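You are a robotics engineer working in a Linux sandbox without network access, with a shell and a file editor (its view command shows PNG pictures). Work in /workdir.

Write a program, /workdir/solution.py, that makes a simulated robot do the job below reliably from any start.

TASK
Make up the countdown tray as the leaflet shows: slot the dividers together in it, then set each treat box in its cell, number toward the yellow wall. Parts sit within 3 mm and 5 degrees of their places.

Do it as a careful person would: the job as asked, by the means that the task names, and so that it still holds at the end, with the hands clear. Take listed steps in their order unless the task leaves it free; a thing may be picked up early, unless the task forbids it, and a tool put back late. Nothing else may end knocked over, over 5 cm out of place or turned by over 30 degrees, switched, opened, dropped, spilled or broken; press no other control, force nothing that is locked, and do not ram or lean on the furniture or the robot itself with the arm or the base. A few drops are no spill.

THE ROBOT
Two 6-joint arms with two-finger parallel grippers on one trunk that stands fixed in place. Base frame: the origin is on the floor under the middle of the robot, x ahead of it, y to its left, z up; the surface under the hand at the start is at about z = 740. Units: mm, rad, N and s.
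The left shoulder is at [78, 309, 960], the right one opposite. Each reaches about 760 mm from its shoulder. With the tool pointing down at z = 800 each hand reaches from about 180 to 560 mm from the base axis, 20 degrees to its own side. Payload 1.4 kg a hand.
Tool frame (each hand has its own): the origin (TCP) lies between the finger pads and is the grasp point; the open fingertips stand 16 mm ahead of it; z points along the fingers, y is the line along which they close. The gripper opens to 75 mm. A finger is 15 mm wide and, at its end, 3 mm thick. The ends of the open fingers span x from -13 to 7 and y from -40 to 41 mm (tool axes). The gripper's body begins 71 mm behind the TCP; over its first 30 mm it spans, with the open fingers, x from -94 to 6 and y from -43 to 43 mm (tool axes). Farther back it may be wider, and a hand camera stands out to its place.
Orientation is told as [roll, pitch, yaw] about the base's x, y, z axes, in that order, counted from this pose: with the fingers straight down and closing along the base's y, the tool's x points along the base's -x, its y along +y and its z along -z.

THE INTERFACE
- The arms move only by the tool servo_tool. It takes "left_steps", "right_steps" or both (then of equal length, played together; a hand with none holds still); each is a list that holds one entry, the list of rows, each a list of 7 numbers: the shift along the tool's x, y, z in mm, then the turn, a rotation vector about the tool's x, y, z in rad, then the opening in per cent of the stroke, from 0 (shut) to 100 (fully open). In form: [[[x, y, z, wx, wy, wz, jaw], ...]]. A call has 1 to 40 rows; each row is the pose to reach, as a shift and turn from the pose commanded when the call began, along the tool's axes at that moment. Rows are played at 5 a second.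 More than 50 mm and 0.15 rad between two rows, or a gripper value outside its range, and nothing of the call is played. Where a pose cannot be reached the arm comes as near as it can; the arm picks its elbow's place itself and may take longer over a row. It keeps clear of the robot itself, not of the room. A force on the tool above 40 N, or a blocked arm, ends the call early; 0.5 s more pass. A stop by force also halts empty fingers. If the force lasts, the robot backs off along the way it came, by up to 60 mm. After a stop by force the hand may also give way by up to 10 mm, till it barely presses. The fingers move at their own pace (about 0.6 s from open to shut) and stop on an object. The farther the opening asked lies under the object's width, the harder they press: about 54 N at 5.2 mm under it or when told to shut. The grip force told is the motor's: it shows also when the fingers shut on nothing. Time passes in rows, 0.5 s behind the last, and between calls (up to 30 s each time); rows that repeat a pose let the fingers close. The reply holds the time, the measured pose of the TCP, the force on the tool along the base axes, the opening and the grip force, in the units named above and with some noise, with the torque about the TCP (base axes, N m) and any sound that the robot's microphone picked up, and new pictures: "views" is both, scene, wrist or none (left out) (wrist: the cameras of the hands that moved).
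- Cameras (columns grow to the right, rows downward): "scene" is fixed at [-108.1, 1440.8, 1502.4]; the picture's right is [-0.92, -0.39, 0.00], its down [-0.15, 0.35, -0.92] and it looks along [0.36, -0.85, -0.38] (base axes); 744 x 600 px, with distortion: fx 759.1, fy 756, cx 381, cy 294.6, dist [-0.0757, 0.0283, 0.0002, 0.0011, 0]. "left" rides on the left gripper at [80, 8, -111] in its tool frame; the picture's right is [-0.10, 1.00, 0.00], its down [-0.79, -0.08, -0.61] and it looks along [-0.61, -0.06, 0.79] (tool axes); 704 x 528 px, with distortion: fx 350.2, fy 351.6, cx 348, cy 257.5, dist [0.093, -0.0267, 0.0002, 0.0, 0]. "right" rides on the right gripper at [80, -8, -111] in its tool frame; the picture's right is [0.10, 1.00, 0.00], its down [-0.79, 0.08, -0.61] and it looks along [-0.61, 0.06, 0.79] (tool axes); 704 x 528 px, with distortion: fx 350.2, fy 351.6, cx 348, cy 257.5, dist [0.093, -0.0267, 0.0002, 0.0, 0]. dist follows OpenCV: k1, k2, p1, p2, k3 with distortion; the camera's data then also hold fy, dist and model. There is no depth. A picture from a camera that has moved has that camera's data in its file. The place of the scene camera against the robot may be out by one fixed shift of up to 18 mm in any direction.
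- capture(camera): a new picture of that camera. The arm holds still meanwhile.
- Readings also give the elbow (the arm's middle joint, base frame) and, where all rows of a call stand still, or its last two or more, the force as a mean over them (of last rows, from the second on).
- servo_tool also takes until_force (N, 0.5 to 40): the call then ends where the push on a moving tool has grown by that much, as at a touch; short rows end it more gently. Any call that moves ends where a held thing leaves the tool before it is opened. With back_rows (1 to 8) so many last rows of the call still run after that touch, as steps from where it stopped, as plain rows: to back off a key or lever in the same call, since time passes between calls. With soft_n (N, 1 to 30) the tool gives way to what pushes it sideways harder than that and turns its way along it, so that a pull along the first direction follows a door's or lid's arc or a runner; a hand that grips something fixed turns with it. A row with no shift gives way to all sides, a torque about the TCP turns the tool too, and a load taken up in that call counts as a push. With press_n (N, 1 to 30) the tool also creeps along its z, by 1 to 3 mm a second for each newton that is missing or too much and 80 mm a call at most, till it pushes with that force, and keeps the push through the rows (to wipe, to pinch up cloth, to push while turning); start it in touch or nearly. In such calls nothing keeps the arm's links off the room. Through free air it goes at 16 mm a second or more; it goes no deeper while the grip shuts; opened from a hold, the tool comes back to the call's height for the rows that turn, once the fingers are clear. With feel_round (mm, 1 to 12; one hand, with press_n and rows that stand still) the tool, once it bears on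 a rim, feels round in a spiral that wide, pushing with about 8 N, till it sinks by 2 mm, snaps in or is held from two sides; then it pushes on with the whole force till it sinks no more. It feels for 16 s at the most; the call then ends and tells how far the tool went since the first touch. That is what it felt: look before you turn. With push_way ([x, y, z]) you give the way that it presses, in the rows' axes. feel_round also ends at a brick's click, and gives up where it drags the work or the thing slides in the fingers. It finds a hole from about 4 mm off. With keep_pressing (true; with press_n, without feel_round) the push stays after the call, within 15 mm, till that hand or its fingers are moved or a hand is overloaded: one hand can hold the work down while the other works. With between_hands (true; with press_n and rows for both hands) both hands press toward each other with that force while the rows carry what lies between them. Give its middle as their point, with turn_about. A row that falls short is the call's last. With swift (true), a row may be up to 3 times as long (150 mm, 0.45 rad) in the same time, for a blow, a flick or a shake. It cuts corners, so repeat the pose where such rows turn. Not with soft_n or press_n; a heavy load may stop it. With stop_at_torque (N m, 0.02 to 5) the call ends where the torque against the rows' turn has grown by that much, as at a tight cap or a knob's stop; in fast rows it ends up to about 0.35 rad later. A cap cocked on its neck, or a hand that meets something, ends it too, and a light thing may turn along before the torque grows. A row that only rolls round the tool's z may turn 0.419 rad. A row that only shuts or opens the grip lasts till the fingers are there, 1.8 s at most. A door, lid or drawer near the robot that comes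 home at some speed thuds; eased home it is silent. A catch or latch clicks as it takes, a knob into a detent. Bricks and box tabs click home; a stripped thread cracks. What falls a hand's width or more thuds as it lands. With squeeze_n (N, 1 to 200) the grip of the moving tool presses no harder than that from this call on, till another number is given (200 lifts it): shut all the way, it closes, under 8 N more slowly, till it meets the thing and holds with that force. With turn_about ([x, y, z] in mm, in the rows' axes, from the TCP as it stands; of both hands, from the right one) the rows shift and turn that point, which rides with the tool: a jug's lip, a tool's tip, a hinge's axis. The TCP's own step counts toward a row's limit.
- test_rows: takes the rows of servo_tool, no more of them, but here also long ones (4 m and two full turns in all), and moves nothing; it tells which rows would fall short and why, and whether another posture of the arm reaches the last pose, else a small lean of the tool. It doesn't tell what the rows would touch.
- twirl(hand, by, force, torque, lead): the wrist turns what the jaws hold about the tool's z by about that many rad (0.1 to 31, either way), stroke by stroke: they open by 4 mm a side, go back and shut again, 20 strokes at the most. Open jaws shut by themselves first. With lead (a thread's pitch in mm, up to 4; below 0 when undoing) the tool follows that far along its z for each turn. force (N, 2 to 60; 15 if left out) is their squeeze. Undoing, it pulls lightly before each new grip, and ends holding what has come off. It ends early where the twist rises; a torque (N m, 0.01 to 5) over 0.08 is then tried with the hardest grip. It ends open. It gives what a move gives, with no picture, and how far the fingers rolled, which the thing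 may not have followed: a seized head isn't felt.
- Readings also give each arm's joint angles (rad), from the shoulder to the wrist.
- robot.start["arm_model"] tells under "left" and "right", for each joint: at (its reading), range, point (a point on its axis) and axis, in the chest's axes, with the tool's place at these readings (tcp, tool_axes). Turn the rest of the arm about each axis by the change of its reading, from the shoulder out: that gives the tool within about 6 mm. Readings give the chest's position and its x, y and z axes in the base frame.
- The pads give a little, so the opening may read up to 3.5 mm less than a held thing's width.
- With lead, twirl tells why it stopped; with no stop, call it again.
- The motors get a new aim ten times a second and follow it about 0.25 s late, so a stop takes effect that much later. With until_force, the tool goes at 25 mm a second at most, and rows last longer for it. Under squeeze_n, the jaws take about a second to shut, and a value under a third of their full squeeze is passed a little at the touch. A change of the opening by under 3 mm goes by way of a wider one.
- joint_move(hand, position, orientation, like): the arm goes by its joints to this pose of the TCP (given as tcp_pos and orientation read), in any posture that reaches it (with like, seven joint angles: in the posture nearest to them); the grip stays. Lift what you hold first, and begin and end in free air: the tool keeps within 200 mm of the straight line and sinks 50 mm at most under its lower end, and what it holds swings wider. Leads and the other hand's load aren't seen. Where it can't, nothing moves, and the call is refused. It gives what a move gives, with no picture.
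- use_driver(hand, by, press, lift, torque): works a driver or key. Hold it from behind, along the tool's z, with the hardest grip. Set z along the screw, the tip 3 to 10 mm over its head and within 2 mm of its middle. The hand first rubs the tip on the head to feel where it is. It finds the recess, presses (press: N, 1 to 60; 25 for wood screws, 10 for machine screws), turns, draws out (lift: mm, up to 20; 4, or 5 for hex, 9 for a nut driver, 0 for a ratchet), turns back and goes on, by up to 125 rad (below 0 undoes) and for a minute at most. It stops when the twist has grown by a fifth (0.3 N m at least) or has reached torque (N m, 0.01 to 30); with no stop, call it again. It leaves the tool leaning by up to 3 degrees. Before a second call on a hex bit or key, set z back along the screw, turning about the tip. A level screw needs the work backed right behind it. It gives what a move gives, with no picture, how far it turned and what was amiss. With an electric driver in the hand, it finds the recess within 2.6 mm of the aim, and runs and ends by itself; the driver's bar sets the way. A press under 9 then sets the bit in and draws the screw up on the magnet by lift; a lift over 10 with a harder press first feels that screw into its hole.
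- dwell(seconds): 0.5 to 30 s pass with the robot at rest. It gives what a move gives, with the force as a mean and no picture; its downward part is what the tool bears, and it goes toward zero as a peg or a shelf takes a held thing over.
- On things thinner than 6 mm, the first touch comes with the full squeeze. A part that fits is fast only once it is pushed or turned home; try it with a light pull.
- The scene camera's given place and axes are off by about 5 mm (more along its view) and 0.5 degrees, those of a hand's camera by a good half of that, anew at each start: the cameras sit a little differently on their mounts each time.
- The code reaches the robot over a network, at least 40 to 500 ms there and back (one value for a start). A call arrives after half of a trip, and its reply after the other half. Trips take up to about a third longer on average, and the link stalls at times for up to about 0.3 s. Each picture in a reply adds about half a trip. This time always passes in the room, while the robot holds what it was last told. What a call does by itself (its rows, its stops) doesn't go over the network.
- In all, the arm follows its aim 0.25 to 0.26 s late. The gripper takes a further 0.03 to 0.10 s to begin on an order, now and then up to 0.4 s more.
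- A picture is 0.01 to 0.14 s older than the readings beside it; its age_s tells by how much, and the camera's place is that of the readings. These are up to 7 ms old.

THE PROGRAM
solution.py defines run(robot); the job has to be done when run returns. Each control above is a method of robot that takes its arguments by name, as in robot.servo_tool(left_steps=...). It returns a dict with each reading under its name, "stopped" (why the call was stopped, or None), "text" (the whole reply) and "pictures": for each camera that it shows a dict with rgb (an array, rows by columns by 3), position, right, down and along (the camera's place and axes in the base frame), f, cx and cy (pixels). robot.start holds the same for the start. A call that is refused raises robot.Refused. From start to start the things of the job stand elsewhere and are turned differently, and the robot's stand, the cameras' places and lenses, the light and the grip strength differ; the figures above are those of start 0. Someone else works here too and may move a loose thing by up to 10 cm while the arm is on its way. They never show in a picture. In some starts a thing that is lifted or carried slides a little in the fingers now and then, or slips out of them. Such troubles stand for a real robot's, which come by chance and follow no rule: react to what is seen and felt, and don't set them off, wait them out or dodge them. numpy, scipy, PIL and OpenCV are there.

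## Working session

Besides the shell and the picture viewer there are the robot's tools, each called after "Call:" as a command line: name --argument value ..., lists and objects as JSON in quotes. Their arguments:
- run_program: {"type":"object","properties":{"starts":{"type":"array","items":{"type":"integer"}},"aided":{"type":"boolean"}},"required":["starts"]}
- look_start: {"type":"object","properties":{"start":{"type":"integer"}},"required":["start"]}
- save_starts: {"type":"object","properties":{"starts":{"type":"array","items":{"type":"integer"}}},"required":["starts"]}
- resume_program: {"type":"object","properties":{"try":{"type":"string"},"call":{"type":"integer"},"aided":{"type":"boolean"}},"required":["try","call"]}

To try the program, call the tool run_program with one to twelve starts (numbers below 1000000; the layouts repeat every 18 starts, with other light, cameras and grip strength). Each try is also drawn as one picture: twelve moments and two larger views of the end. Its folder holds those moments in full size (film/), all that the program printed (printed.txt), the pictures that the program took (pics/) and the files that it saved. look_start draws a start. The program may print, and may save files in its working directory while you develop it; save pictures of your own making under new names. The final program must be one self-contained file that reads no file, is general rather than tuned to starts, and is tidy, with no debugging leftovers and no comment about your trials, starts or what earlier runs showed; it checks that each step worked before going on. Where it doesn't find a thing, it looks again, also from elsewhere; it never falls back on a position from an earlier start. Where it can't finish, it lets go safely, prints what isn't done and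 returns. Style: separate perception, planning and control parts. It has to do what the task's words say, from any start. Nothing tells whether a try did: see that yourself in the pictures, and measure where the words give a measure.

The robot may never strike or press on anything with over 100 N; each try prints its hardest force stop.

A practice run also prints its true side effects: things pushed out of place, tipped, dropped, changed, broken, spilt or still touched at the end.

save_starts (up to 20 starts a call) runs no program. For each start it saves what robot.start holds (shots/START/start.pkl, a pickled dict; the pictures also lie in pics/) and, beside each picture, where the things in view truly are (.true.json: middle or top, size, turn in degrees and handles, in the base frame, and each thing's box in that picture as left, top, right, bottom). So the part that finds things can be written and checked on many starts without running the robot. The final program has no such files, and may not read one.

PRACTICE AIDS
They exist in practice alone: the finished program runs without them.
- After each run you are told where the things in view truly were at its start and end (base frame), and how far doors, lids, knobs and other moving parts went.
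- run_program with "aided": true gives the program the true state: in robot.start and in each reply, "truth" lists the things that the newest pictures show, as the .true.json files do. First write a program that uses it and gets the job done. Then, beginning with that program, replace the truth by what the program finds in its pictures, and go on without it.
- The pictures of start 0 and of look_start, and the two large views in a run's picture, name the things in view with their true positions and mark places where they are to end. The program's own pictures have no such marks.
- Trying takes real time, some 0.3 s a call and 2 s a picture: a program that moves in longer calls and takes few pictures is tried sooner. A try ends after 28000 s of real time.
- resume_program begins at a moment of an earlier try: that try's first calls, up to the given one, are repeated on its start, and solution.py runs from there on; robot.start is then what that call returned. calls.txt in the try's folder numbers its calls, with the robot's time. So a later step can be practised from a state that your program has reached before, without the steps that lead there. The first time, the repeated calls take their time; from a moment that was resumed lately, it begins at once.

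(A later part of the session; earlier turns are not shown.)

```bash
cd /workdir && wc -l src/* && cat dev/build.sh && cat src/p1_geometry.py src/p2_job.py
```

```text
   135 src/p1_geometry.py
    42 src/p2_job.py
   130 src/p3_arm.py
   328 src/p4_see.py
   440 src/p4_things.py
   283 src/p5_plan.py
   183 src/p6_control.py
   212 src/p7_work.py
   282 src/p8_task.py
  2035 total
#!/bin/bash
# usage: build.sh [extra dev files...]
cd /workdir; cat src/p*.py "$@" > solution.py; python -c "import ast;ast.parse(open('solution.py').read())"
"""Make up the countdown tray: slot the four dividers in, then set the nine treat boxes in their cells.

The arms' readings are too coarse for the fits, so every hand picture is matched against the known
shapes (mat, tray, fingers, parts). That tells where the hand truly is and how it holds a part.
All places are in the board frame: origin on the mat under the tray's middle, x away from the
yellow wall, y toward the divider rack, z up. Units: mm, rad, N.

Parts of this file: geometry, the job, arm model, perception, planning, control, the task.
"""
import contextlib
import itertools
import math

import cv2
import numpy as np

# ======================================================================================
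# Geometry
# ======================================================================================

EYE = np.eye(3)
DOWN = np.diag([-1.0, 1.0, -1.0])
DEG = math.pi / 180


def rotation(vector):
    return cv2.Rodrigues(np.asarray(vector, float))[0]


def rotation_vector(matrix):
    skew_part = np.array([matrix[2, 1] - matrix[1, 2], matrix[0, 2] - matrix[2, 0], matrix[1, 0] - matrix[0, 1]]) / 2
    sine, cosine = np.linalg.norm(skew_part), (np.trace(matrix) - 1) / 2
    if sine < 1e-6:
        return skew_part if cosine > 0 else cv2.Rodrigues(np.ascontiguousarray(matrix))[0].ravel()
    return skew_part * math.atan2(sine, cosine) / sine


def frame(axes=EYE, origin=(0, 0, 0)):
    pose = np.eye(4)
    pose[:3, :3], pose[:3, 3] = axes, origin
    return pose


def squared_up(axes):
    """The rotation that is nearest to these rounded axes."""
    left, _, right = np.linalg.svd(axes)
    return left @ right


def shift(x=0.0, y=0.0, z=0.0):
    return frame(EYE, (x, y, z))


def turn(x=0.0, y=0.0, z=0.0):
    return frame(rotation((x, y, z)))


def inverse(pose):
    return frame(pose[:3, :3].T, -pose[:3, :3].T @ pose[:3, 3])


def apply(pose, points):
    return np.asarray(points, float) @ pose[:3, :3].T + pose[:3, 3]


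def step_pose(step):
    """Pose of a six-number step: shift, then rotation vector."""
    return frame(rotation(step[3:]), step[:3])


def pose_step(pose):
    return np.r_[pose[:3, 3], rotation_vector(pose[:3, :3])]


def adjoint(pose):
    """Carries a small step from the axes of `pose` into the axes that `pose` is given in."""
    axes, (x, y, z) = pose[:3, :3], pose[:3, 3]
    cross = np.array([[0, -z, y], [z, 0, -x], [-y, x, 0]])
    return np.block([[axes, cross @ axes], [np.zeros((3, 3)), axes]])


def spread(millimetres, degrees):
    """Covariance of a pose from standard deviations, one for all axes or one for each."""
    return np.diag(np.r_[np.broadcast_to(millimetres, 3), np.broadcast_to(degrees, 3) * DEG] ** 2)


def heading(pose):
    return math.atan2(pose[1, 0], pose[0, 0])


def flat(pose):
    """The level pose on the mat that has this pose's place and heading."""
    return shift(*pose[:2, 3]) @ turn(z=heading(pose))


def lean(pose):
    return math.acos(min(1.0, max(-1.0, pose[2, 2])))


def wrap(angle):
    return (angle + math.pi) % (2 * math.pi) - math.pi


def unit(vectors):
    return vectors / np.maximum(np.linalg.norm(vectors, axis=-1, keepdims=True), 1e-9)


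def hand_pose(position, yaw, pitch):
    """Tool pose with its camera looking along `yaw` and the fingers tipped that way by `pitch`."""
    return frame(rotation((0, 0, yaw)) @ rotation((0, -pitch, 0)) @ DOWN, position)


def corners(low, high):
    return np.array(list(itertools.product(*zip(low, high))), float)


def points_along(start, end, spacing, margin=0.0):
    """Evenly spaced points on a line, and its direction at each."""
    start, end = np.asarray(start, float), np.asarray(end, float)
    length = np.linalg.norm(end - start)
    count = max(1, int((length - 2 * margin) / spacing))
    way = (end - start) / length
    distances = margin + (np.arange(count) + 0.5) * (length - 2 * margin) / count
    return start + distances[:, None] * way, np.tile(way, (count, 1))


def ray_hits_block(eye, points, low, high):
    """Which sight lines from `eye` to `points` pass through the block between `low` and `high`."""
    rays = points - eye
    rays = np.where(np.abs(rays) < 1e-9, 1e-9, rays)
    first, second = (np.asarray(low) - eye) / rays, (np.asarray(high) - eye) / rays
    enter, leave = np.minimum(first, second).max(1), np.maximum(first, second).min(1)
    return (enter < leave) & (leave > 0) & (enter < 1)


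# ======================================================================================
# The job: shapes and colours of the things, and the leaflet's steps
# ======================================================================================

MAT_HEIGHT = 746.0                                   # of the mat's top, in the robot's base frame
TABLE = -6.0
MAT = ((-115.0, -450.0, TABLE), (185.0, 350.0, 0.0))
TABLE_TOP = ((-375.0, -675.0, -100.0), (425.0, 575.0, TABLE))
LEAFLET = ((190.0, -330.0, TABLE), (425.0, 250.0, 270.0))
GRID_PITCH = 10.0
RACK = (125.0, 167.0, 209.0, 251.0)                  # y of the places in the mat's divider rack

# Each thing's own frame has its origin in the middle of its underside; a box's number lies toward -x.
TRAY = ((-84.5, -84.5, 0.0), (84.5, 84.5, 32.0))
LINER = ((-78.0, -78.0, 4.0), (78.0, 78.0, 31.0))                  # the room inside the tray
TRAY_FLOOR = 4.0
RIM = TRAY[1][2] - TRAY_FLOOR                        # height of the tray's rim over a seated part's underside
CELL_PITCH = 53.0
DIVIDER = ((-80.5, -1.5, 0.0), (80.5, 1.5, 28.0))
DIVIDER_BEVEL = 1.6                                  # of its lower corners
BOX = ((-23.5, -23.5, 0.0), (23.5, 23.5, 42.5))
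KNOB_X, KNOB_RADIUS, KNOB_TOP = 11.5, 7.0, 57.5


def cell(row, column):
    return shift(row * CELL_PITCH, column * CELL_PITCH, TRAY_FLOOR)


DIVIDER_STEPS = [("black", cell(0.5, 0) @ turn(z=90 * DEG)), ("black", cell(-0.5, 0) @ turn(z=90 * DEG)),
                 ("purple", cell(0, -0.5)), ("purple", cell(0, 0.5))]
BOX_STEPS = {"green": cell(1, -1), "white": cell(1, 0), "orange": cell(1, 1),
             "red": cell(0, -1), "yellow": cell(0, 0), "purple": cell(0, 1),
             "black": cell(-1, -1), "pink": cell(-1, 0), "teal": cell(-1, 1)}

# Shares of red and green in per cent, and the range of lightness, all counted from the grey of the mat.
COLOURS = [("black", 36.3, 31.5, 0.08, 0.45), ("purple", 35.4, 21.4, 0.2, 0.9), ("green", 35.8, 45.6, 0.25, 1.0),
           ("orange", 57.0, 30.0, 0.35, 1.1), ("orange", 52.5, 30.5, 0.7, 1.1), ("red", 61.0, 20.0, 0.25, 0.85),
           ("pink", 41.5, 28.6, 0.45, 1.1), ("pink", 39.6, 29.3, 1.0, 1.5), ("teal", 20.0, 39.7, 0.25, 0.95),
           ("white", 35.8, 33.1, 0.8, 1.5), ("white", 34.0, 33.2, 1.35, 2.0),
           ("yellow", 46.5, 38.2, 0.45, 1.3), ("yellow", 43.5, 38.2, 0.8, 1.5), ("yellow", 40.6, 38.2, 1.0, 1.7),
           ("wood", 41.8, 33.9, 0.5, 1.5), ("wood", 46.0, 33.0, 0.25, 0.8), ("grey", 33.3, 33.3, 0.4, 1.15)]
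```

```bash
cd /workdir && cat src/p3_arm.py src/p4_see.py
```

```text
# ======================================================================================
# Arm model: kinematics, and the readings' errors as learnt from the pictures
# ======================================================================================

SIDE = {"left": 1, "right": -1}
UPPER_ARM, FOREARM, FOREARM_BEND = 264.0, math.hypot(60, 245), math.atan2(60, 245)
SHOULDER_OFFSET, WRIST_LINK, HAND_LENGTH, HAND_OFFSET = 20.0, 74.0, 166.3, 44.0
JOINT_LOW = np.array([-2.583, -1.536, FOREARM_BEND, -1.536, 0.035, -2.059])
JOINT_HIGH = np.array([3.019, 2.059, 3.054, 1.536, 3.107, 2.059])
BACKLASH = 0.0025                                    # play of the first joint, to either side


def arm_root(hand):
    return shift(60.0, 300.0 * SIDE[hand], 960.0)


def forward(hand, joints):
    """Tool pose in the frame of the arm's root."""
    side = SIDE[hand]
    upper, fore, wrist = joints[1], joints[1] + joints[2] - FOREARM_BEND, joints[1] + joints[2] + joints[3]
    link, across = np.array([math.sin(wrist), 0, math.cos(wrist)]), np.array([math.cos(wrist), 0, -math.sin(wrist)])
    centre = WRIST_LINK * link + [SHOULDER_OFFSET + UPPER_ARM * math.sin(upper) + FOREARM * math.sin(fore), 0,
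                                  UPPER_ARM * math.cos(upper) + FOREARM * math.cos(fore)]
    z = math.sin(joints[4]) * link + [0, -side * math.cos(joints[4]), 0]
    axes = rotation(-side * joints[5] * z) @ np.array([across, np.cross(z, across), z]).T
    return turn(z=-side * joints[0]) @ frame(axes, centre + HAND_LENGTH * z + HAND_OFFSET * axes[:, 0])


def backward(hand, pose):
    """Joint angles for a tool pose in the frame of the arm's root; the elbow is straight if it is too far."""
    side = SIDE[hand]
    centre = pose[:3, 3] - HAND_LENGTH * pose[:3, 2] - HAND_OFFSET * pose[:3, 0]
    azimuth = math.atan2(centre[1], centre[0])
    x, _, z = (rotation((0, 0, -azimuth)) @ pose[:3, :3]).T
    wrist = math.atan2(z[0], z[2]) % (2 * math.pi)
    out = math.hypot(centre[0], centre[1]) - WRIST_LINK * math.sin(wrist) - SHOULDER_OFFSET
    up = centre[2] - WRIST_LINK * math.cos(wrist)
    cosine = min(1.0, max(-1.0, (out ** 2 + up ** 2 - UPPER_ARM ** 2 - FOREARM ** 2) / (2 * UPPER_ARM * FOREARM)))
    bend = math.acos(cosine)
    upper = math.atan2(out, up) - math.atan2(FOREARM * math.sin(bend), UPPER_ARM + FOREARM * cosine)
    across = np.array([math.cos(wrist), 0, -math.sin(wrist)])
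    roll = -side * math.atan2(np.cross(across, x) @ z, across @ x)
    elbow = bend + FOREARM_BEND
    return np.array([-side * azimuth, upper, elbow, wrist - upper - elbow, math.acos(min(1.0, max(-1.0, -side * z[1]))), roll])


def within_range(joints):
    return np.clip(joints, JOINT_LOW + [0.01, 0.01, 0.12, 0.01, 0.01, 0.01], JOINT_HIGH - 0.01)


def joint_margin(joints):
    """How far the nearest joint is from the end of its range; a straight elbow counts as one."""
    margins = np.minimum(joints - JOINT_LOW, JOINT_HIGH - joints)
    margins[2] -= 0.25
    return float(margins.min())


def gravity_levers(hand, joints):
    """Rough share of the arm's weight that each of the joints 2 to 5 bears."""
    hand_mass = apply(forward(hand, np.r_[0.0, joints[1:]]), (-HAND_OFFSET, 0, -110))
    elbow = SHOULDER_OFFSET + UPPER_ARM * math.sin(joints[1])
    wrist = elbow + FOREARM * math.sin(joints[1] + joints[2] - FOREARM_BEND)
    return np.array([(hand_mass[0] + 0.7 * elbow) / 700, (hand_mass[0] - elbow) / 250,
                     (hand_mass[0] - wrist) / 100, -SIDE[hand] * hand_mass[1] / 50])


class ArmModel:
    """Kalman filter that learns where a hand truly is in the board frame, given the joints' readings."""

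    ROOT, OFFSETS, SAG, MOUNT, PLAY, LOCAL = slice(0, 6), slice(6, 11), slice(11, 15), slice(15, 21), 21, slice(22, 28)
    LOCAL_SPREAD = spread(0.5, 0.1)

    def __init__(self, hand, mount):
        self.hand, self.mount = hand, mount
        self.root = shift(z=-MAT_HEIGHT) @ arm_root(hand)
        self.state = np.zeros(28)
        self.state[4], self.state[self.SAG] = -1.2 * DEG, np.array([0.65, 0.2, 0.45, 0.5]) * DEG
        deviations = np.r_[30, 30, 4, np.array([0.5, 0.6, 3]) * DEG, np.array([1, 1.5, 2, 2.5, 2.5]) * DEG,
                           np.full(4, 0.3 * DEG), np.full(3, 1.0), np.full(3, 0.3 * DEG), BACKLASH]
        self.covariance = np.diag(np.r_[deviations ** 2, np.diag(self.LOCAL_SPREAD)])

    def tool(self, joints, state=None):
        state = self.state if state is None else state
        true = joints + np.r_[state[self.PLAY], state[self.OFFSETS]] + np.r_[0, state[self.SAG] * gravity_levers(self.hand, joints), 0]
        return (self.root @ step_pose(state[self.ROOT]) @ forward(self.hand, true)
                @ step_pose(state[self.MOUNT]) @ step_pose(state[self.LOCAL]))

    def joints_for(self, pose, rounds=3):
        """Readings at which the tool truly has this pose; fewer rounds give a rougher answer."""
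        to_root = inverse(self.root @ step_pose(self.state[self.ROOT]))
        wanted = backward(self.hand, to_root @ pose)
        joints = wanted - np.r_[0, self.state[self.OFFSETS]]
        for _ in range(rounds):
            joints = joints + wanted - backward(self.hand, to_root @ self.tool(joints))
        return joints

    def _sensitivity(self, joints, state):
        back = inverse(self.tool(joints, state))
        return np.stack([pose_step(back @ self.tool(joints, state + 1e-4 * way)) / 1e-4 for way in np.eye(len(state))], 1)

    def camera(self, joints):
        """Expected camera pose, and its covariance in the camera's axes."""
        change = adjoint(inverse(self.mount)) @ self._sensitivity(joints, self.state)
        return self.tool(joints) @ self.mount, change @ self.covariance @ change.T

    def moved(self, before, after, centred):
        """Let the short-lived errors fade over a move; `centred` if it ended with a dither."""
        keep = math.exp(-np.abs(after - before).max() / 0.25 - 0.05)
        scale = np.ones(len(self.state))
        scale[self.PLAY], scale[self.LOCAL] = 0.0, keep
        play = 0.0 if centred else np.clip(self.state[self.PLAY] - (after[0] - before[0]), -BACKLASH, BACKLASH)
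        self.state *= scale
        self.state[self.PLAY] = play
        self.covariance *= np.outer(scale, scale)
        self.covariance[self.PLAY, self.PLAY] = (0.7 * BACKLASH) ** 2
        self.covariance[self.LOCAL, self.LOCAL] += (1 - keep ** 2) * self.LOCAL_SPREAD

    def observe(self, joints, camera, covariance):
        """Take in a measured camera pose with its covariance in the camera's axes."""
        measured = camera @ inverse(self.mount)
        noise = adjoint(self.mount) @ covariance @ adjoint(self.mount).T + spread(0.1, 0.03)
        state = self.state
        for _ in range(2):
            change = self._sensitivity(joints, state)
            gain = self.covariance @ change.T @ np.linalg.inv(change @ self.covariance @ change.T + noise)
            surprise = pose_step(inverse(self.tool(joints, state)) @ measured) + change @ (state - self.state)
            state = self.state + gain @ surprise
        self.state, self.covariance = state, self.covariance - gain @ change @ self.covariance


# ======================================================================================
# Perception: matching known shapes to a picture
# ======================================================================================

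class View:
    """One picture of a hand camera. `camera` is its pose in the board frame, once that is known."""

    def __init__(self, picture, cast):
        self.rgb, self.cast = picture["rgb"].astype(np.float32), cast
        self.size = np.array(self.rgb.shape[1::-1])
        self.focal = np.array([picture["f"], picture.get("fy", picture["f"])])
        self.centre = np.array([picture["cx"], picture["cy"]])
        self.distortion = np.array(picture.get("dist", np.zeros(5)), float)
        self.level = float(np.percentile(self.rgb[::4, ::4].sum(-1), 70))
        self.hidden = np.zeros(self.rgb.shape[:2], np.uint8)       # pixels that the hand covers
        self.camera = self.palette = self.labels = None
        self.on_board, self.tray_edges = False, 0                  # whether the mat was matched, and how much of the tray

    def project(self, points):
        """Pixels of points given in the camera's frame."""
        plane = points[..., :2] / np.maximum(points[..., 2:], 1e-3)
        square = np.minimum((plane ** 2).sum(-1, keepdims=True), 3.0)
        k1, k2, p1, p2, k3 = self.distortion
        skew = 2 * plane * (plane @ [p2, p1])[..., None] + square * [p2, p1]
        return (plane * (1 + square * (k1 + square * (k2 + square * k3))) + skew) * self.focal + self.centre

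    def rays(self, pixels):
        """Sight lines, in the camera's frame, of these pixels."""
        matrix = np.array([[self.focal[0], 0, self.centre[0]], [0, self.focal[1], self.centre[1]], [0, 0, 1]])
        plane = cv2.undistortPoints(np.asarray(pixels, float).reshape(-1, 1, 2), matrix, self.distortion).reshape(-1, 2)
        return np.c_[plane, np.ones(len(plane))]

    def inside(self, pixels, margin=2):
        """Which pixels lie in the picture and beside the hand."""
        nearest = np.clip(np.round(pixels), 0, self.size - 1).astype(int)
        return ((pixels >= margin) & (pixels <= self.size - 1 - margin)).all(-1) & (self.hidden[nearest[..., 1], nearest[..., 0]] == 0)

    def shows(self, points, margin=2):
        return (points[..., 2] > 20) & self.inside(self.project(points), margin)

    def balanced(self, colours):
        """Colours without the camera's cast. Where red is overexposed, it is made up from green and blue."""
        even = colours / (3 * self.cast)
        even[..., 0] = np.maximum(even[..., 0], (colours[..., 0] > 248) * (1.8 * even[..., 1] - 0.8 * even[..., 2]))
        return even

    def sample(self, pixels, image=None):
        if not pixels.size:
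            return np.zeros(pixels.shape[:-1] + (3,))
        places = pixels.reshape(len(pixels), -1, 2).astype(np.float32)
        values = cv2.remap(self.rgb if image is None else image, places, None, cv2.INTER_LINEAR, borderMode=cv2.BORDER_REPLICATE)
        return values.reshape(*pixels.shape[:-1], -1)


class Profiles:
    """Colours across a shape's edges. `pose` takes the shape's points into the camera's frame."""

    def __init__(self, view, pose, points, ways, reach):
        shown = view.shows(apply(pose, points), 4)
        self.view, self.points, self.ways, self.reach = view, points[shown], ways[shown], reach
        self.pixels = view.project(apply(pose, self.points))
        along = unit(view.project(apply(pose, self.points + 0.1 * self.ways)) - self.pixels)
        self.normals = along[:, ::-1] * [1, -1]
        across, beside = np.arange(-reach - 3, reach + 4), np.array([-1.5, 0, 1.5])
        places = (self.pixels[:, None, None] + across[:, None, None] * self.normals[:, None, None]
                  + beside[:, None] * along[:, None, None])
        self.colours = view.sample(places).mean(2)
        self.light, self.even = self.colours.sum(-1), view.balanced(self.colours)
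        self.warmth = (self.even[..., 0] - self.even[..., 2]) / (self.light + 10)

    def at(self, values, offset):
        """A profile's values `offset` pixels along the normal from each place that is searched."""
        return values[:, 3 + offset:values.shape[1] - 3 + offset]

    def slope(self, values):
        return self.at(values, 1) - self.at(values, -1) + 0.4 * (self.at(values, 2) - self.at(values, -2))

    def matches(self, strength, allowed, least, weight=1.0):
        """The strongest allowed peak of each profile, as rows of point, normal, pixel and weight."""
        peaks = (strength[:, 1:-1] >= strength[:, :-2]) & (strength[:, 1:-1] >= strength[:, 2:]) & allowed[:, 1:-1]
        nearness = 1 - 0.3 * (np.arange(1 - self.reach, self.reach) / self.reach) ** 2
        rows, best = np.arange(len(strength)), (strength[:, 1:-1] * peaks * nearness).argmax(1) + 1
        before, top, after = (strength[rows, best + step] for step in (-1, 0, 1))
        offset = best - self.reach + np.clip((before - after) / np.minimum(2 * (before - 2 * top + after), -1e-6), -0.5, 0.5)
        pixels = self.pixels + self.normals * offset[:, None]
        found = peaks[rows, best - 1] & (top > least) & self.view.inside(pixels, 4)
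        return np.c_[self.points, self.normals, pixels, np.broadcast_to(weight, len(rows))][found]


class Fit:
    """Pose of a shape in the camera's frame, fitted to its edges, starting from an expected pose.

    `find_edges(pose, reach)` gives the matches within `reach` pixels. Covariances are in the shape's axes.
    """

    def __init__(self, view, expected, covariance, find_edges, reaches, start=None):
        self.view, self.pose = view, expected if start is None else start
        prior = np.linalg.inv(covariance)
        for reach in reaches:
            self.matches = find_edges(self.pose, reach)
            scale = max(reach / 3, 0.7)
            for _ in range(3):
                self.errors, change = self._linearise()
                weights = self.matches[:, 7] / (1 + (self.errors / scale) ** 2) ** 2 / scale ** 2
                self.information = (change * weights[:, None]).T @ change
                pull = change.T @ (weights * self.errors) - prior @ pose_step(inverse(expected) @ self.pose)
                self.pose = self.pose @ step_pose(np.linalg.solve(self.information + prior, pull))
        self.covariance = np.linalg.inv(self.information + prior)
        self.inliers = int((np.abs(self.errors) < 0.8).sum())
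        self.share = self.inliers / max(len(self.errors), 1)

    def _linearise(self):
        points, normals, found = self.matches[:, :3], self.matches[:, 3:5], self.matches[:, 5:7]
        seen = apply(self.pose, points)
        pixels = self.view.project(seen)
        slopes = np.stack([((self.view.project(seen + 0.01 * axis) - pixels) * normals).sum(1) / 0.01
                           for axis in self.pose[:3, :3].T], 1)
        return ((found - pixels) * normals).sum(1), np.hstack([slopes, np.cross(points, slopes)])


def reaches_from(pixels):
    """Search widths that narrow down from this many pixels."""
    reaches = [int(min(max(pixels, 4), 45))]
    while reaches[-1] > 4:
        reaches.append(max(4, int(reaches[-1] * 0.6)))
    return reaches + [3, 3, 2]


def block_edges(eye, block, spacing, faces_seen=1, margin=1.5):
    """Points on those edges of a block that bound one face seen from `eye` (its outline) or two (its creases).

    On the outline the profiles' normals point into the block.
    """
    bounds = np.array(block, float)
    seen = np.array([eye < bounds[0], eye > bounds[1]])
    points, ways = [np.zeros((0, 3))], [np.zeros((0, 3))]
    for axis, end_a, end_b in itertools.product(range(3), (0, 1), (0, 1)):
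        a, b = (axis + 1) % 3, (axis + 2) % 3
        if int(seen[end_a, a]) + int(seen[end_b, b]) == faces_seen:
            line = bounds.copy()
            line[:, a], line[:, b] = bounds[end_a, a], bounds[end_b, b]
            if np.cross(line[1] - line[0], line[0] - eye) @ (bounds.mean(0) - line[0]) < 0:
                line = line[::-1]
            along, way = points_along(*line, spacing, min(margin, 0.3 * np.ptp(line[:, axis])))
            points.append(along)
            ways.append(way)
    return np.vstack(points), np.vstack(ways)


def join(lines):
    points, ways = zip(*lines)
    return np.vstack(points), np.vstack(ways)


# ---- The board: mat outline, tray outline and the mat's grid --------------------------

def _board_lines():
    (x0, y0, _), (x1, y1, _) = MAT
    ring = [(x0, y0, 0), (x0, y1, 0), (x1, y1, 0), (x1, y0, 0), (x0, y0, 0)]
    x0, y0, x1, y1 = x0 + GRID_PITCH, y0 + GRID_PITCH, x1 - GRID_PITCH, y1 - GRID_PITCH
    grid = ([points_along((x, y0, 0), (x, y1, 0), GRID_PITCH) for x in np.arange(x0, x1 + 1, GRID_PITCH)]
            + [points_along((x0, y, 0), (x1, y, 0), GRID_PITCH) for y in np.arange(y0, y1 + 1, GRID_PITCH)])
    return join([points_along(a, b, 8, 3) for a, b in zip(ring, ring[1:])]), join(grid)


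MAT_OUTLINE, MAT_GRID = _board_lines()
MAT_WARMTH = 0.06                                    # the grey mat stays below this, wood and card lie above


def mat_border_matches(view, pose, points, ways, reach):
    """Edges with the grey mat on one side and wood or card on the other."""
    across = Profiles(view, pose, points, ways, reach)
    on_mat = (across.at(across.warmth, -3) < MAT_WARMTH) & (across.at(across.light, -3) > 0.45 * view.level)
    on_wood = np.maximum(across.at(across.warmth, 2), across.at(across.warmth, 3)) > MAT_WARMTH + 0.015
    return across.matches(across.slope(across.even[..., 0] - across.even[..., 2]), on_mat & on_wood, 18, 0.2)


def grid_matches(view, pose, points, ways, reach):
    """Thin bright lines on the mat, where they lie far enough apart in the picture."""
    across = Profiles(view, pose, points, ways, reach)
    neighbours = view.project(apply(pose, across.points + GRID_PITCH * across.ways[:, [1, 0, 2]]))
    light, at = across.light, across.at
    ridge = 2 * at(light, 0) + at(light, 1) + at(light, -1) - 2 * at(light, 2) - 2 * at(light, -2)
    plain = ((np.abs(((neighbours - across.pixels) * across.normals).sum(1)) > max(6, 2.1 * reach))
             & (light.min(1) > 0.45 * view.level) & (np.ptp(across.even, axis=2) < 1.3 * MAT_WARMTH * light).all(1))
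    even = np.abs(at(light, 3) - at(light, -3)) < 0.5 * ridge
    return across.matches(ridge / (at(light, 0) + 1), even & plain[:, None], 0.035, 0.2)


def fit_board(view, camera, covariance, tray=None):
    """Fit the mat, starting from an expected camera pose with its covariance in the camera's axes.

    Where the tray's pose is not known yet, the tray stands at the origin and is fitted along.
    """
    to_tray = np.eye(4) if tray is None else inverse(tray)

    def find_edges(pose, reach):
        eye = inverse(pose)[:3, 3]

        def unhidden(points, ways):
            free = ~ray_hits_block(apply(to_tray, eye), apply(to_tray, points), (-88, -88, -1), (88, 88, 34))
            return points[free], ways[free]

        borders = [unhidden(*MAT_OUTLINE)] + ([block_edges(eye, TRAY, 4)] if tray is None else [])
        found = [mat_border_matches(view, pose, *join(borders), reach)]
        if reach <= (3 if tray is None else 10):
            found.append(grid_matches(view, pose, *unhidden(*MAT_GRID), reach))
        return np.vstack(found)

    deviations = np.sqrt(np.diag(covariance))
    pixels = 3.5 * view.focal[0] * (deviations[:3].max() / max(camera[2, 3], 100) + deviations[3:].max())
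    return Fit(view, inverse(camera), adjoint(camera) @ (4 * covariance) @ adjoint(camera).T, find_edges, reaches_from(pixels))


def board_fit_is_good(fit):
    return fit.inliers >= 100 and fit.share >= 0.7


def guess_cast(view, camera):
    """The camera's colour cast, from the cooler half of the table in front of the robot: that is the grey mat."""
    x, y = np.meshgrid(np.arange(400, 681, 5.0), np.arange(-350, 351, 5.0))
    seen = apply(inverse(camera), np.c_[x.ravel(), y.ravel(), np.zeros(x.size)])
    colours = view.sample(view.project(seen[view.shows(seen)]), cv2.blur(view.rgb, (3, 3)))
    colours = colours[(colours.sum(1) > 0.6 * view.level) & (colours.min(1) < 235)]
    if len(colours) < 300:
        return view.cast
    shares = colours / colours.sum(1, keepdims=True)
    cool = np.argsort(shares[:, 0] - shares[:, 2])[len(shares) // 10:len(shares) // 3]
    return np.median(shares[cool], axis=0)


def board_template(cell, yaw):
    """The table from above, centred on the tray: positive where it is grey, negative where it is wood or card."""
    x, y = np.meshgrid(np.arange(-400, 401, cell), np.arange(-700, 701, cell), indexing="ij")
    local = np.stack([x, y], -1) @ rotation((0, 0, yaw))[:2, :2]

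    def within(block, margin=0):
        return ((local > np.array(block[0][:2]) - margin) & (local < np.array(block[1][:2]) + margin)).all(-1)

    zones = (within(TRAY), within(TRAY, 20), within(MAT), within(LEAFLET), within(TABLE_TOP))
    return np.select(zones, (-3, 0, 1, 0, -1), 0).astype(np.float32)


def guess_board(view, camera):
    """Likely camera poses in the board frame, best first. The arm's readings may be some degrees off in tilt."""
    cell, blurred = 10.0, cv2.blur(view.rgb, (5, 5))
    x, y = np.meshgrid(np.arange(0, 1101, cell), np.arange(-1100, 1101, cell), indexing="ij")
    templates = {yaw: board_template(cell, yaw) for yaw in np.arange(-12, 13, 4) * DEG}
    guesses = []
    for roll, pitch in itertools.product(np.arange(-6, 7, 2) * DEG, repeat=2):
        tilted = frame(rotation((roll, pitch, 0)) @ camera[:3, :3], camera[:3, 3])
        seen = apply(inverse(tilted), np.stack([x, y, np.zeros(x.shape)], -1))
        colours = view.balanced(view.sample(view.project(seen), blurred))
        light = colours.sum(-1)
        grey = (np.ptp(colours, axis=-1) < MAT_WARMTH * light) & (light > 0.5 * view.level)
        wood = (colours[..., 0] - colours[..., 2] > (MAT_WARMTH + 0.015) * light) & (light > 0.4 * view.level)
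        area = (seen[..., 2] / np.linalg.norm(seen, axis=-1) > 0.5) * (camera[2, 3] / np.linalg.norm(seen, axis=-1)) ** 3
        evidence = ((grey * 1.0 - wood) * view.shows(seen) * area).astype(np.float32)
        scores = np.array([cv2.matchTemplate(evidence, template, cv2.TM_CCORR) for template in templates.values()])
        yaw, row, column = np.unravel_index(scores.argmax(), scores.shape)
        board = shift(x[row, column] + 400, y[row, column] + 700) @ turn(z=list(templates)[yaw])
        guesses.append((scores.max() - 2e3 * (roll ** 2 + pitch ** 2), inverse(board) @ tilted))
    return [pose for _, pose in sorted(guesses, key=lambda guess: -guess[0])[:8]]


def find_board(view, camera):
    """Fit of the mat with the tray on it, anywhere in a picture; None if they do not show."""
    fits = []
    for guess in guess_board(view, camera):
        fit = fit_board(view, inverse(fit_board(view, guess, spread(8, 2)).pose), spread(2, 0.5))
        found = fit.matches[np.abs(fit.errors) < 0.8]
        on_sides, on_ends = (np.isin(found[:, axis], np.array(MAT)[:, axis]).sum() for axis in (0, 1))
        on_tray = (found[:, 2] > 1).sum()
        fit.counts = (fit.inliers, len(fit.errors), on_sides, on_ends, on_tray)  # DEV
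        if board_fit_is_good(fit) and fit.inliers >= 300 and on_sides >= 30 and on_ends + on_tray >= 40:
            fits.append((fit.inliers + 5 * (on_sides + on_ends + on_tray), fit))
    return max(fits, key=lambda scored: scored[0], default=(0, None))[1]


# ---- The hand itself --------------------------------------------------------------------

FINGER_FACE, FINGER_TIP = 7.5, 11.7                  # x and z of the finger's corner that the camera sees
FINGER_BACKS = ((2.0, 6.0, 8.3, 21.3), (2.6, 6.5, 8.8, 21.7))      # thickness of either finger ...
FINGER_LEVELS = (8.7, -13.3, -19.3, -50.3)                         # ... at these z
FINGER_SECTIONS = ((12.2, -8, 2.6), (-16, -20, 7), (-54, -55, 23.5), (-71, -90, 23.5))    # z, least x and thickness


def finger_lines(hand, gap):
    """Points on the outline of the fingers' backs and tips, with normals that point off the fingers."""
    backs, tips = [], []
    for way, thickness in zip((-SIDE[hand], SIDE[hand]), FINGER_BACKS):
        knots = [(FINGER_FACE, way * (gap / 2 + y), z) for y, z in zip(thickness, FINGER_LEVELS)][::way]
        backs += [points_along(*knots[:2], 2), points_along(*knots[2:], 2)]
        middle = way * (gap / 2 + 1.1)
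        tips.append(points_along((FINGER_FACE, middle - 0.5, FINGER_TIP), (FINGER_FACE, middle + 0.5, FINGER_TIP), 0.24))
    return join(backs), join(tips)


def fit_fingers(view, hand, gap, mount, covariance):
    """Fit the open fingers: this gives the camera's true place on the hand."""
    backs, tips = finger_lines(hand, gap)

    def find_edges(pose, reach):
        found = []
        for (points, ways), weight in ((backs, 0.3), (tips, 1.0))[:1 if reach > 12 else 2]:
            across = Profiles(view, pose, points, ways, reach)
            dark = (across.at(across.light, -3) < 0.75 * view.level) & (np.abs(across.at(across.warmth, -3)) < 0.13)
            found.append(across.matches(across.slope(across.light), dark, 80, weight))
        return np.vstack(found)

    return Fit(view, inverse(mount), covariance, find_edges, (30, 20, 13, 12, 10, 5, 3, 2, 2))


def hand_mask(view, hand, gap, mount, margin):
    """Pixels that the hand covers, with `margin` pixels to spare."""
    mask = np.zeros(view.rgb.shape[:2], np.uint8)
    solids = [corners((-94, -43, -125), (8, 43, -71))]
    for way in (-1, 1):
        rings = [corners((far, way * gap / 2, z), (FINGER_FACE, way * (gap / 2 + thickness), z)) for z, far, thickness in FINGER_SECTIONS]
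        solids += [np.vstack(pair) for pair in zip(rings, rings[1:])]
    slider = SIDE[hand] * (gap / 2 + 23.5)
    solids.append(corners((-20, slider, -77), (8, slider - SIDE[hand] * 58, -66)))
    for solid in solids:
        pixels = view.project(apply(inverse(mount), solid))
        cv2.fillConvexPoly(mask, cv2.convexHull(np.round(pixels).astype(np.int32)), 1)
    return cv2.dilate(mask, np.ones((2 * margin + 1, 2 * margin + 1), np.uint8))
```

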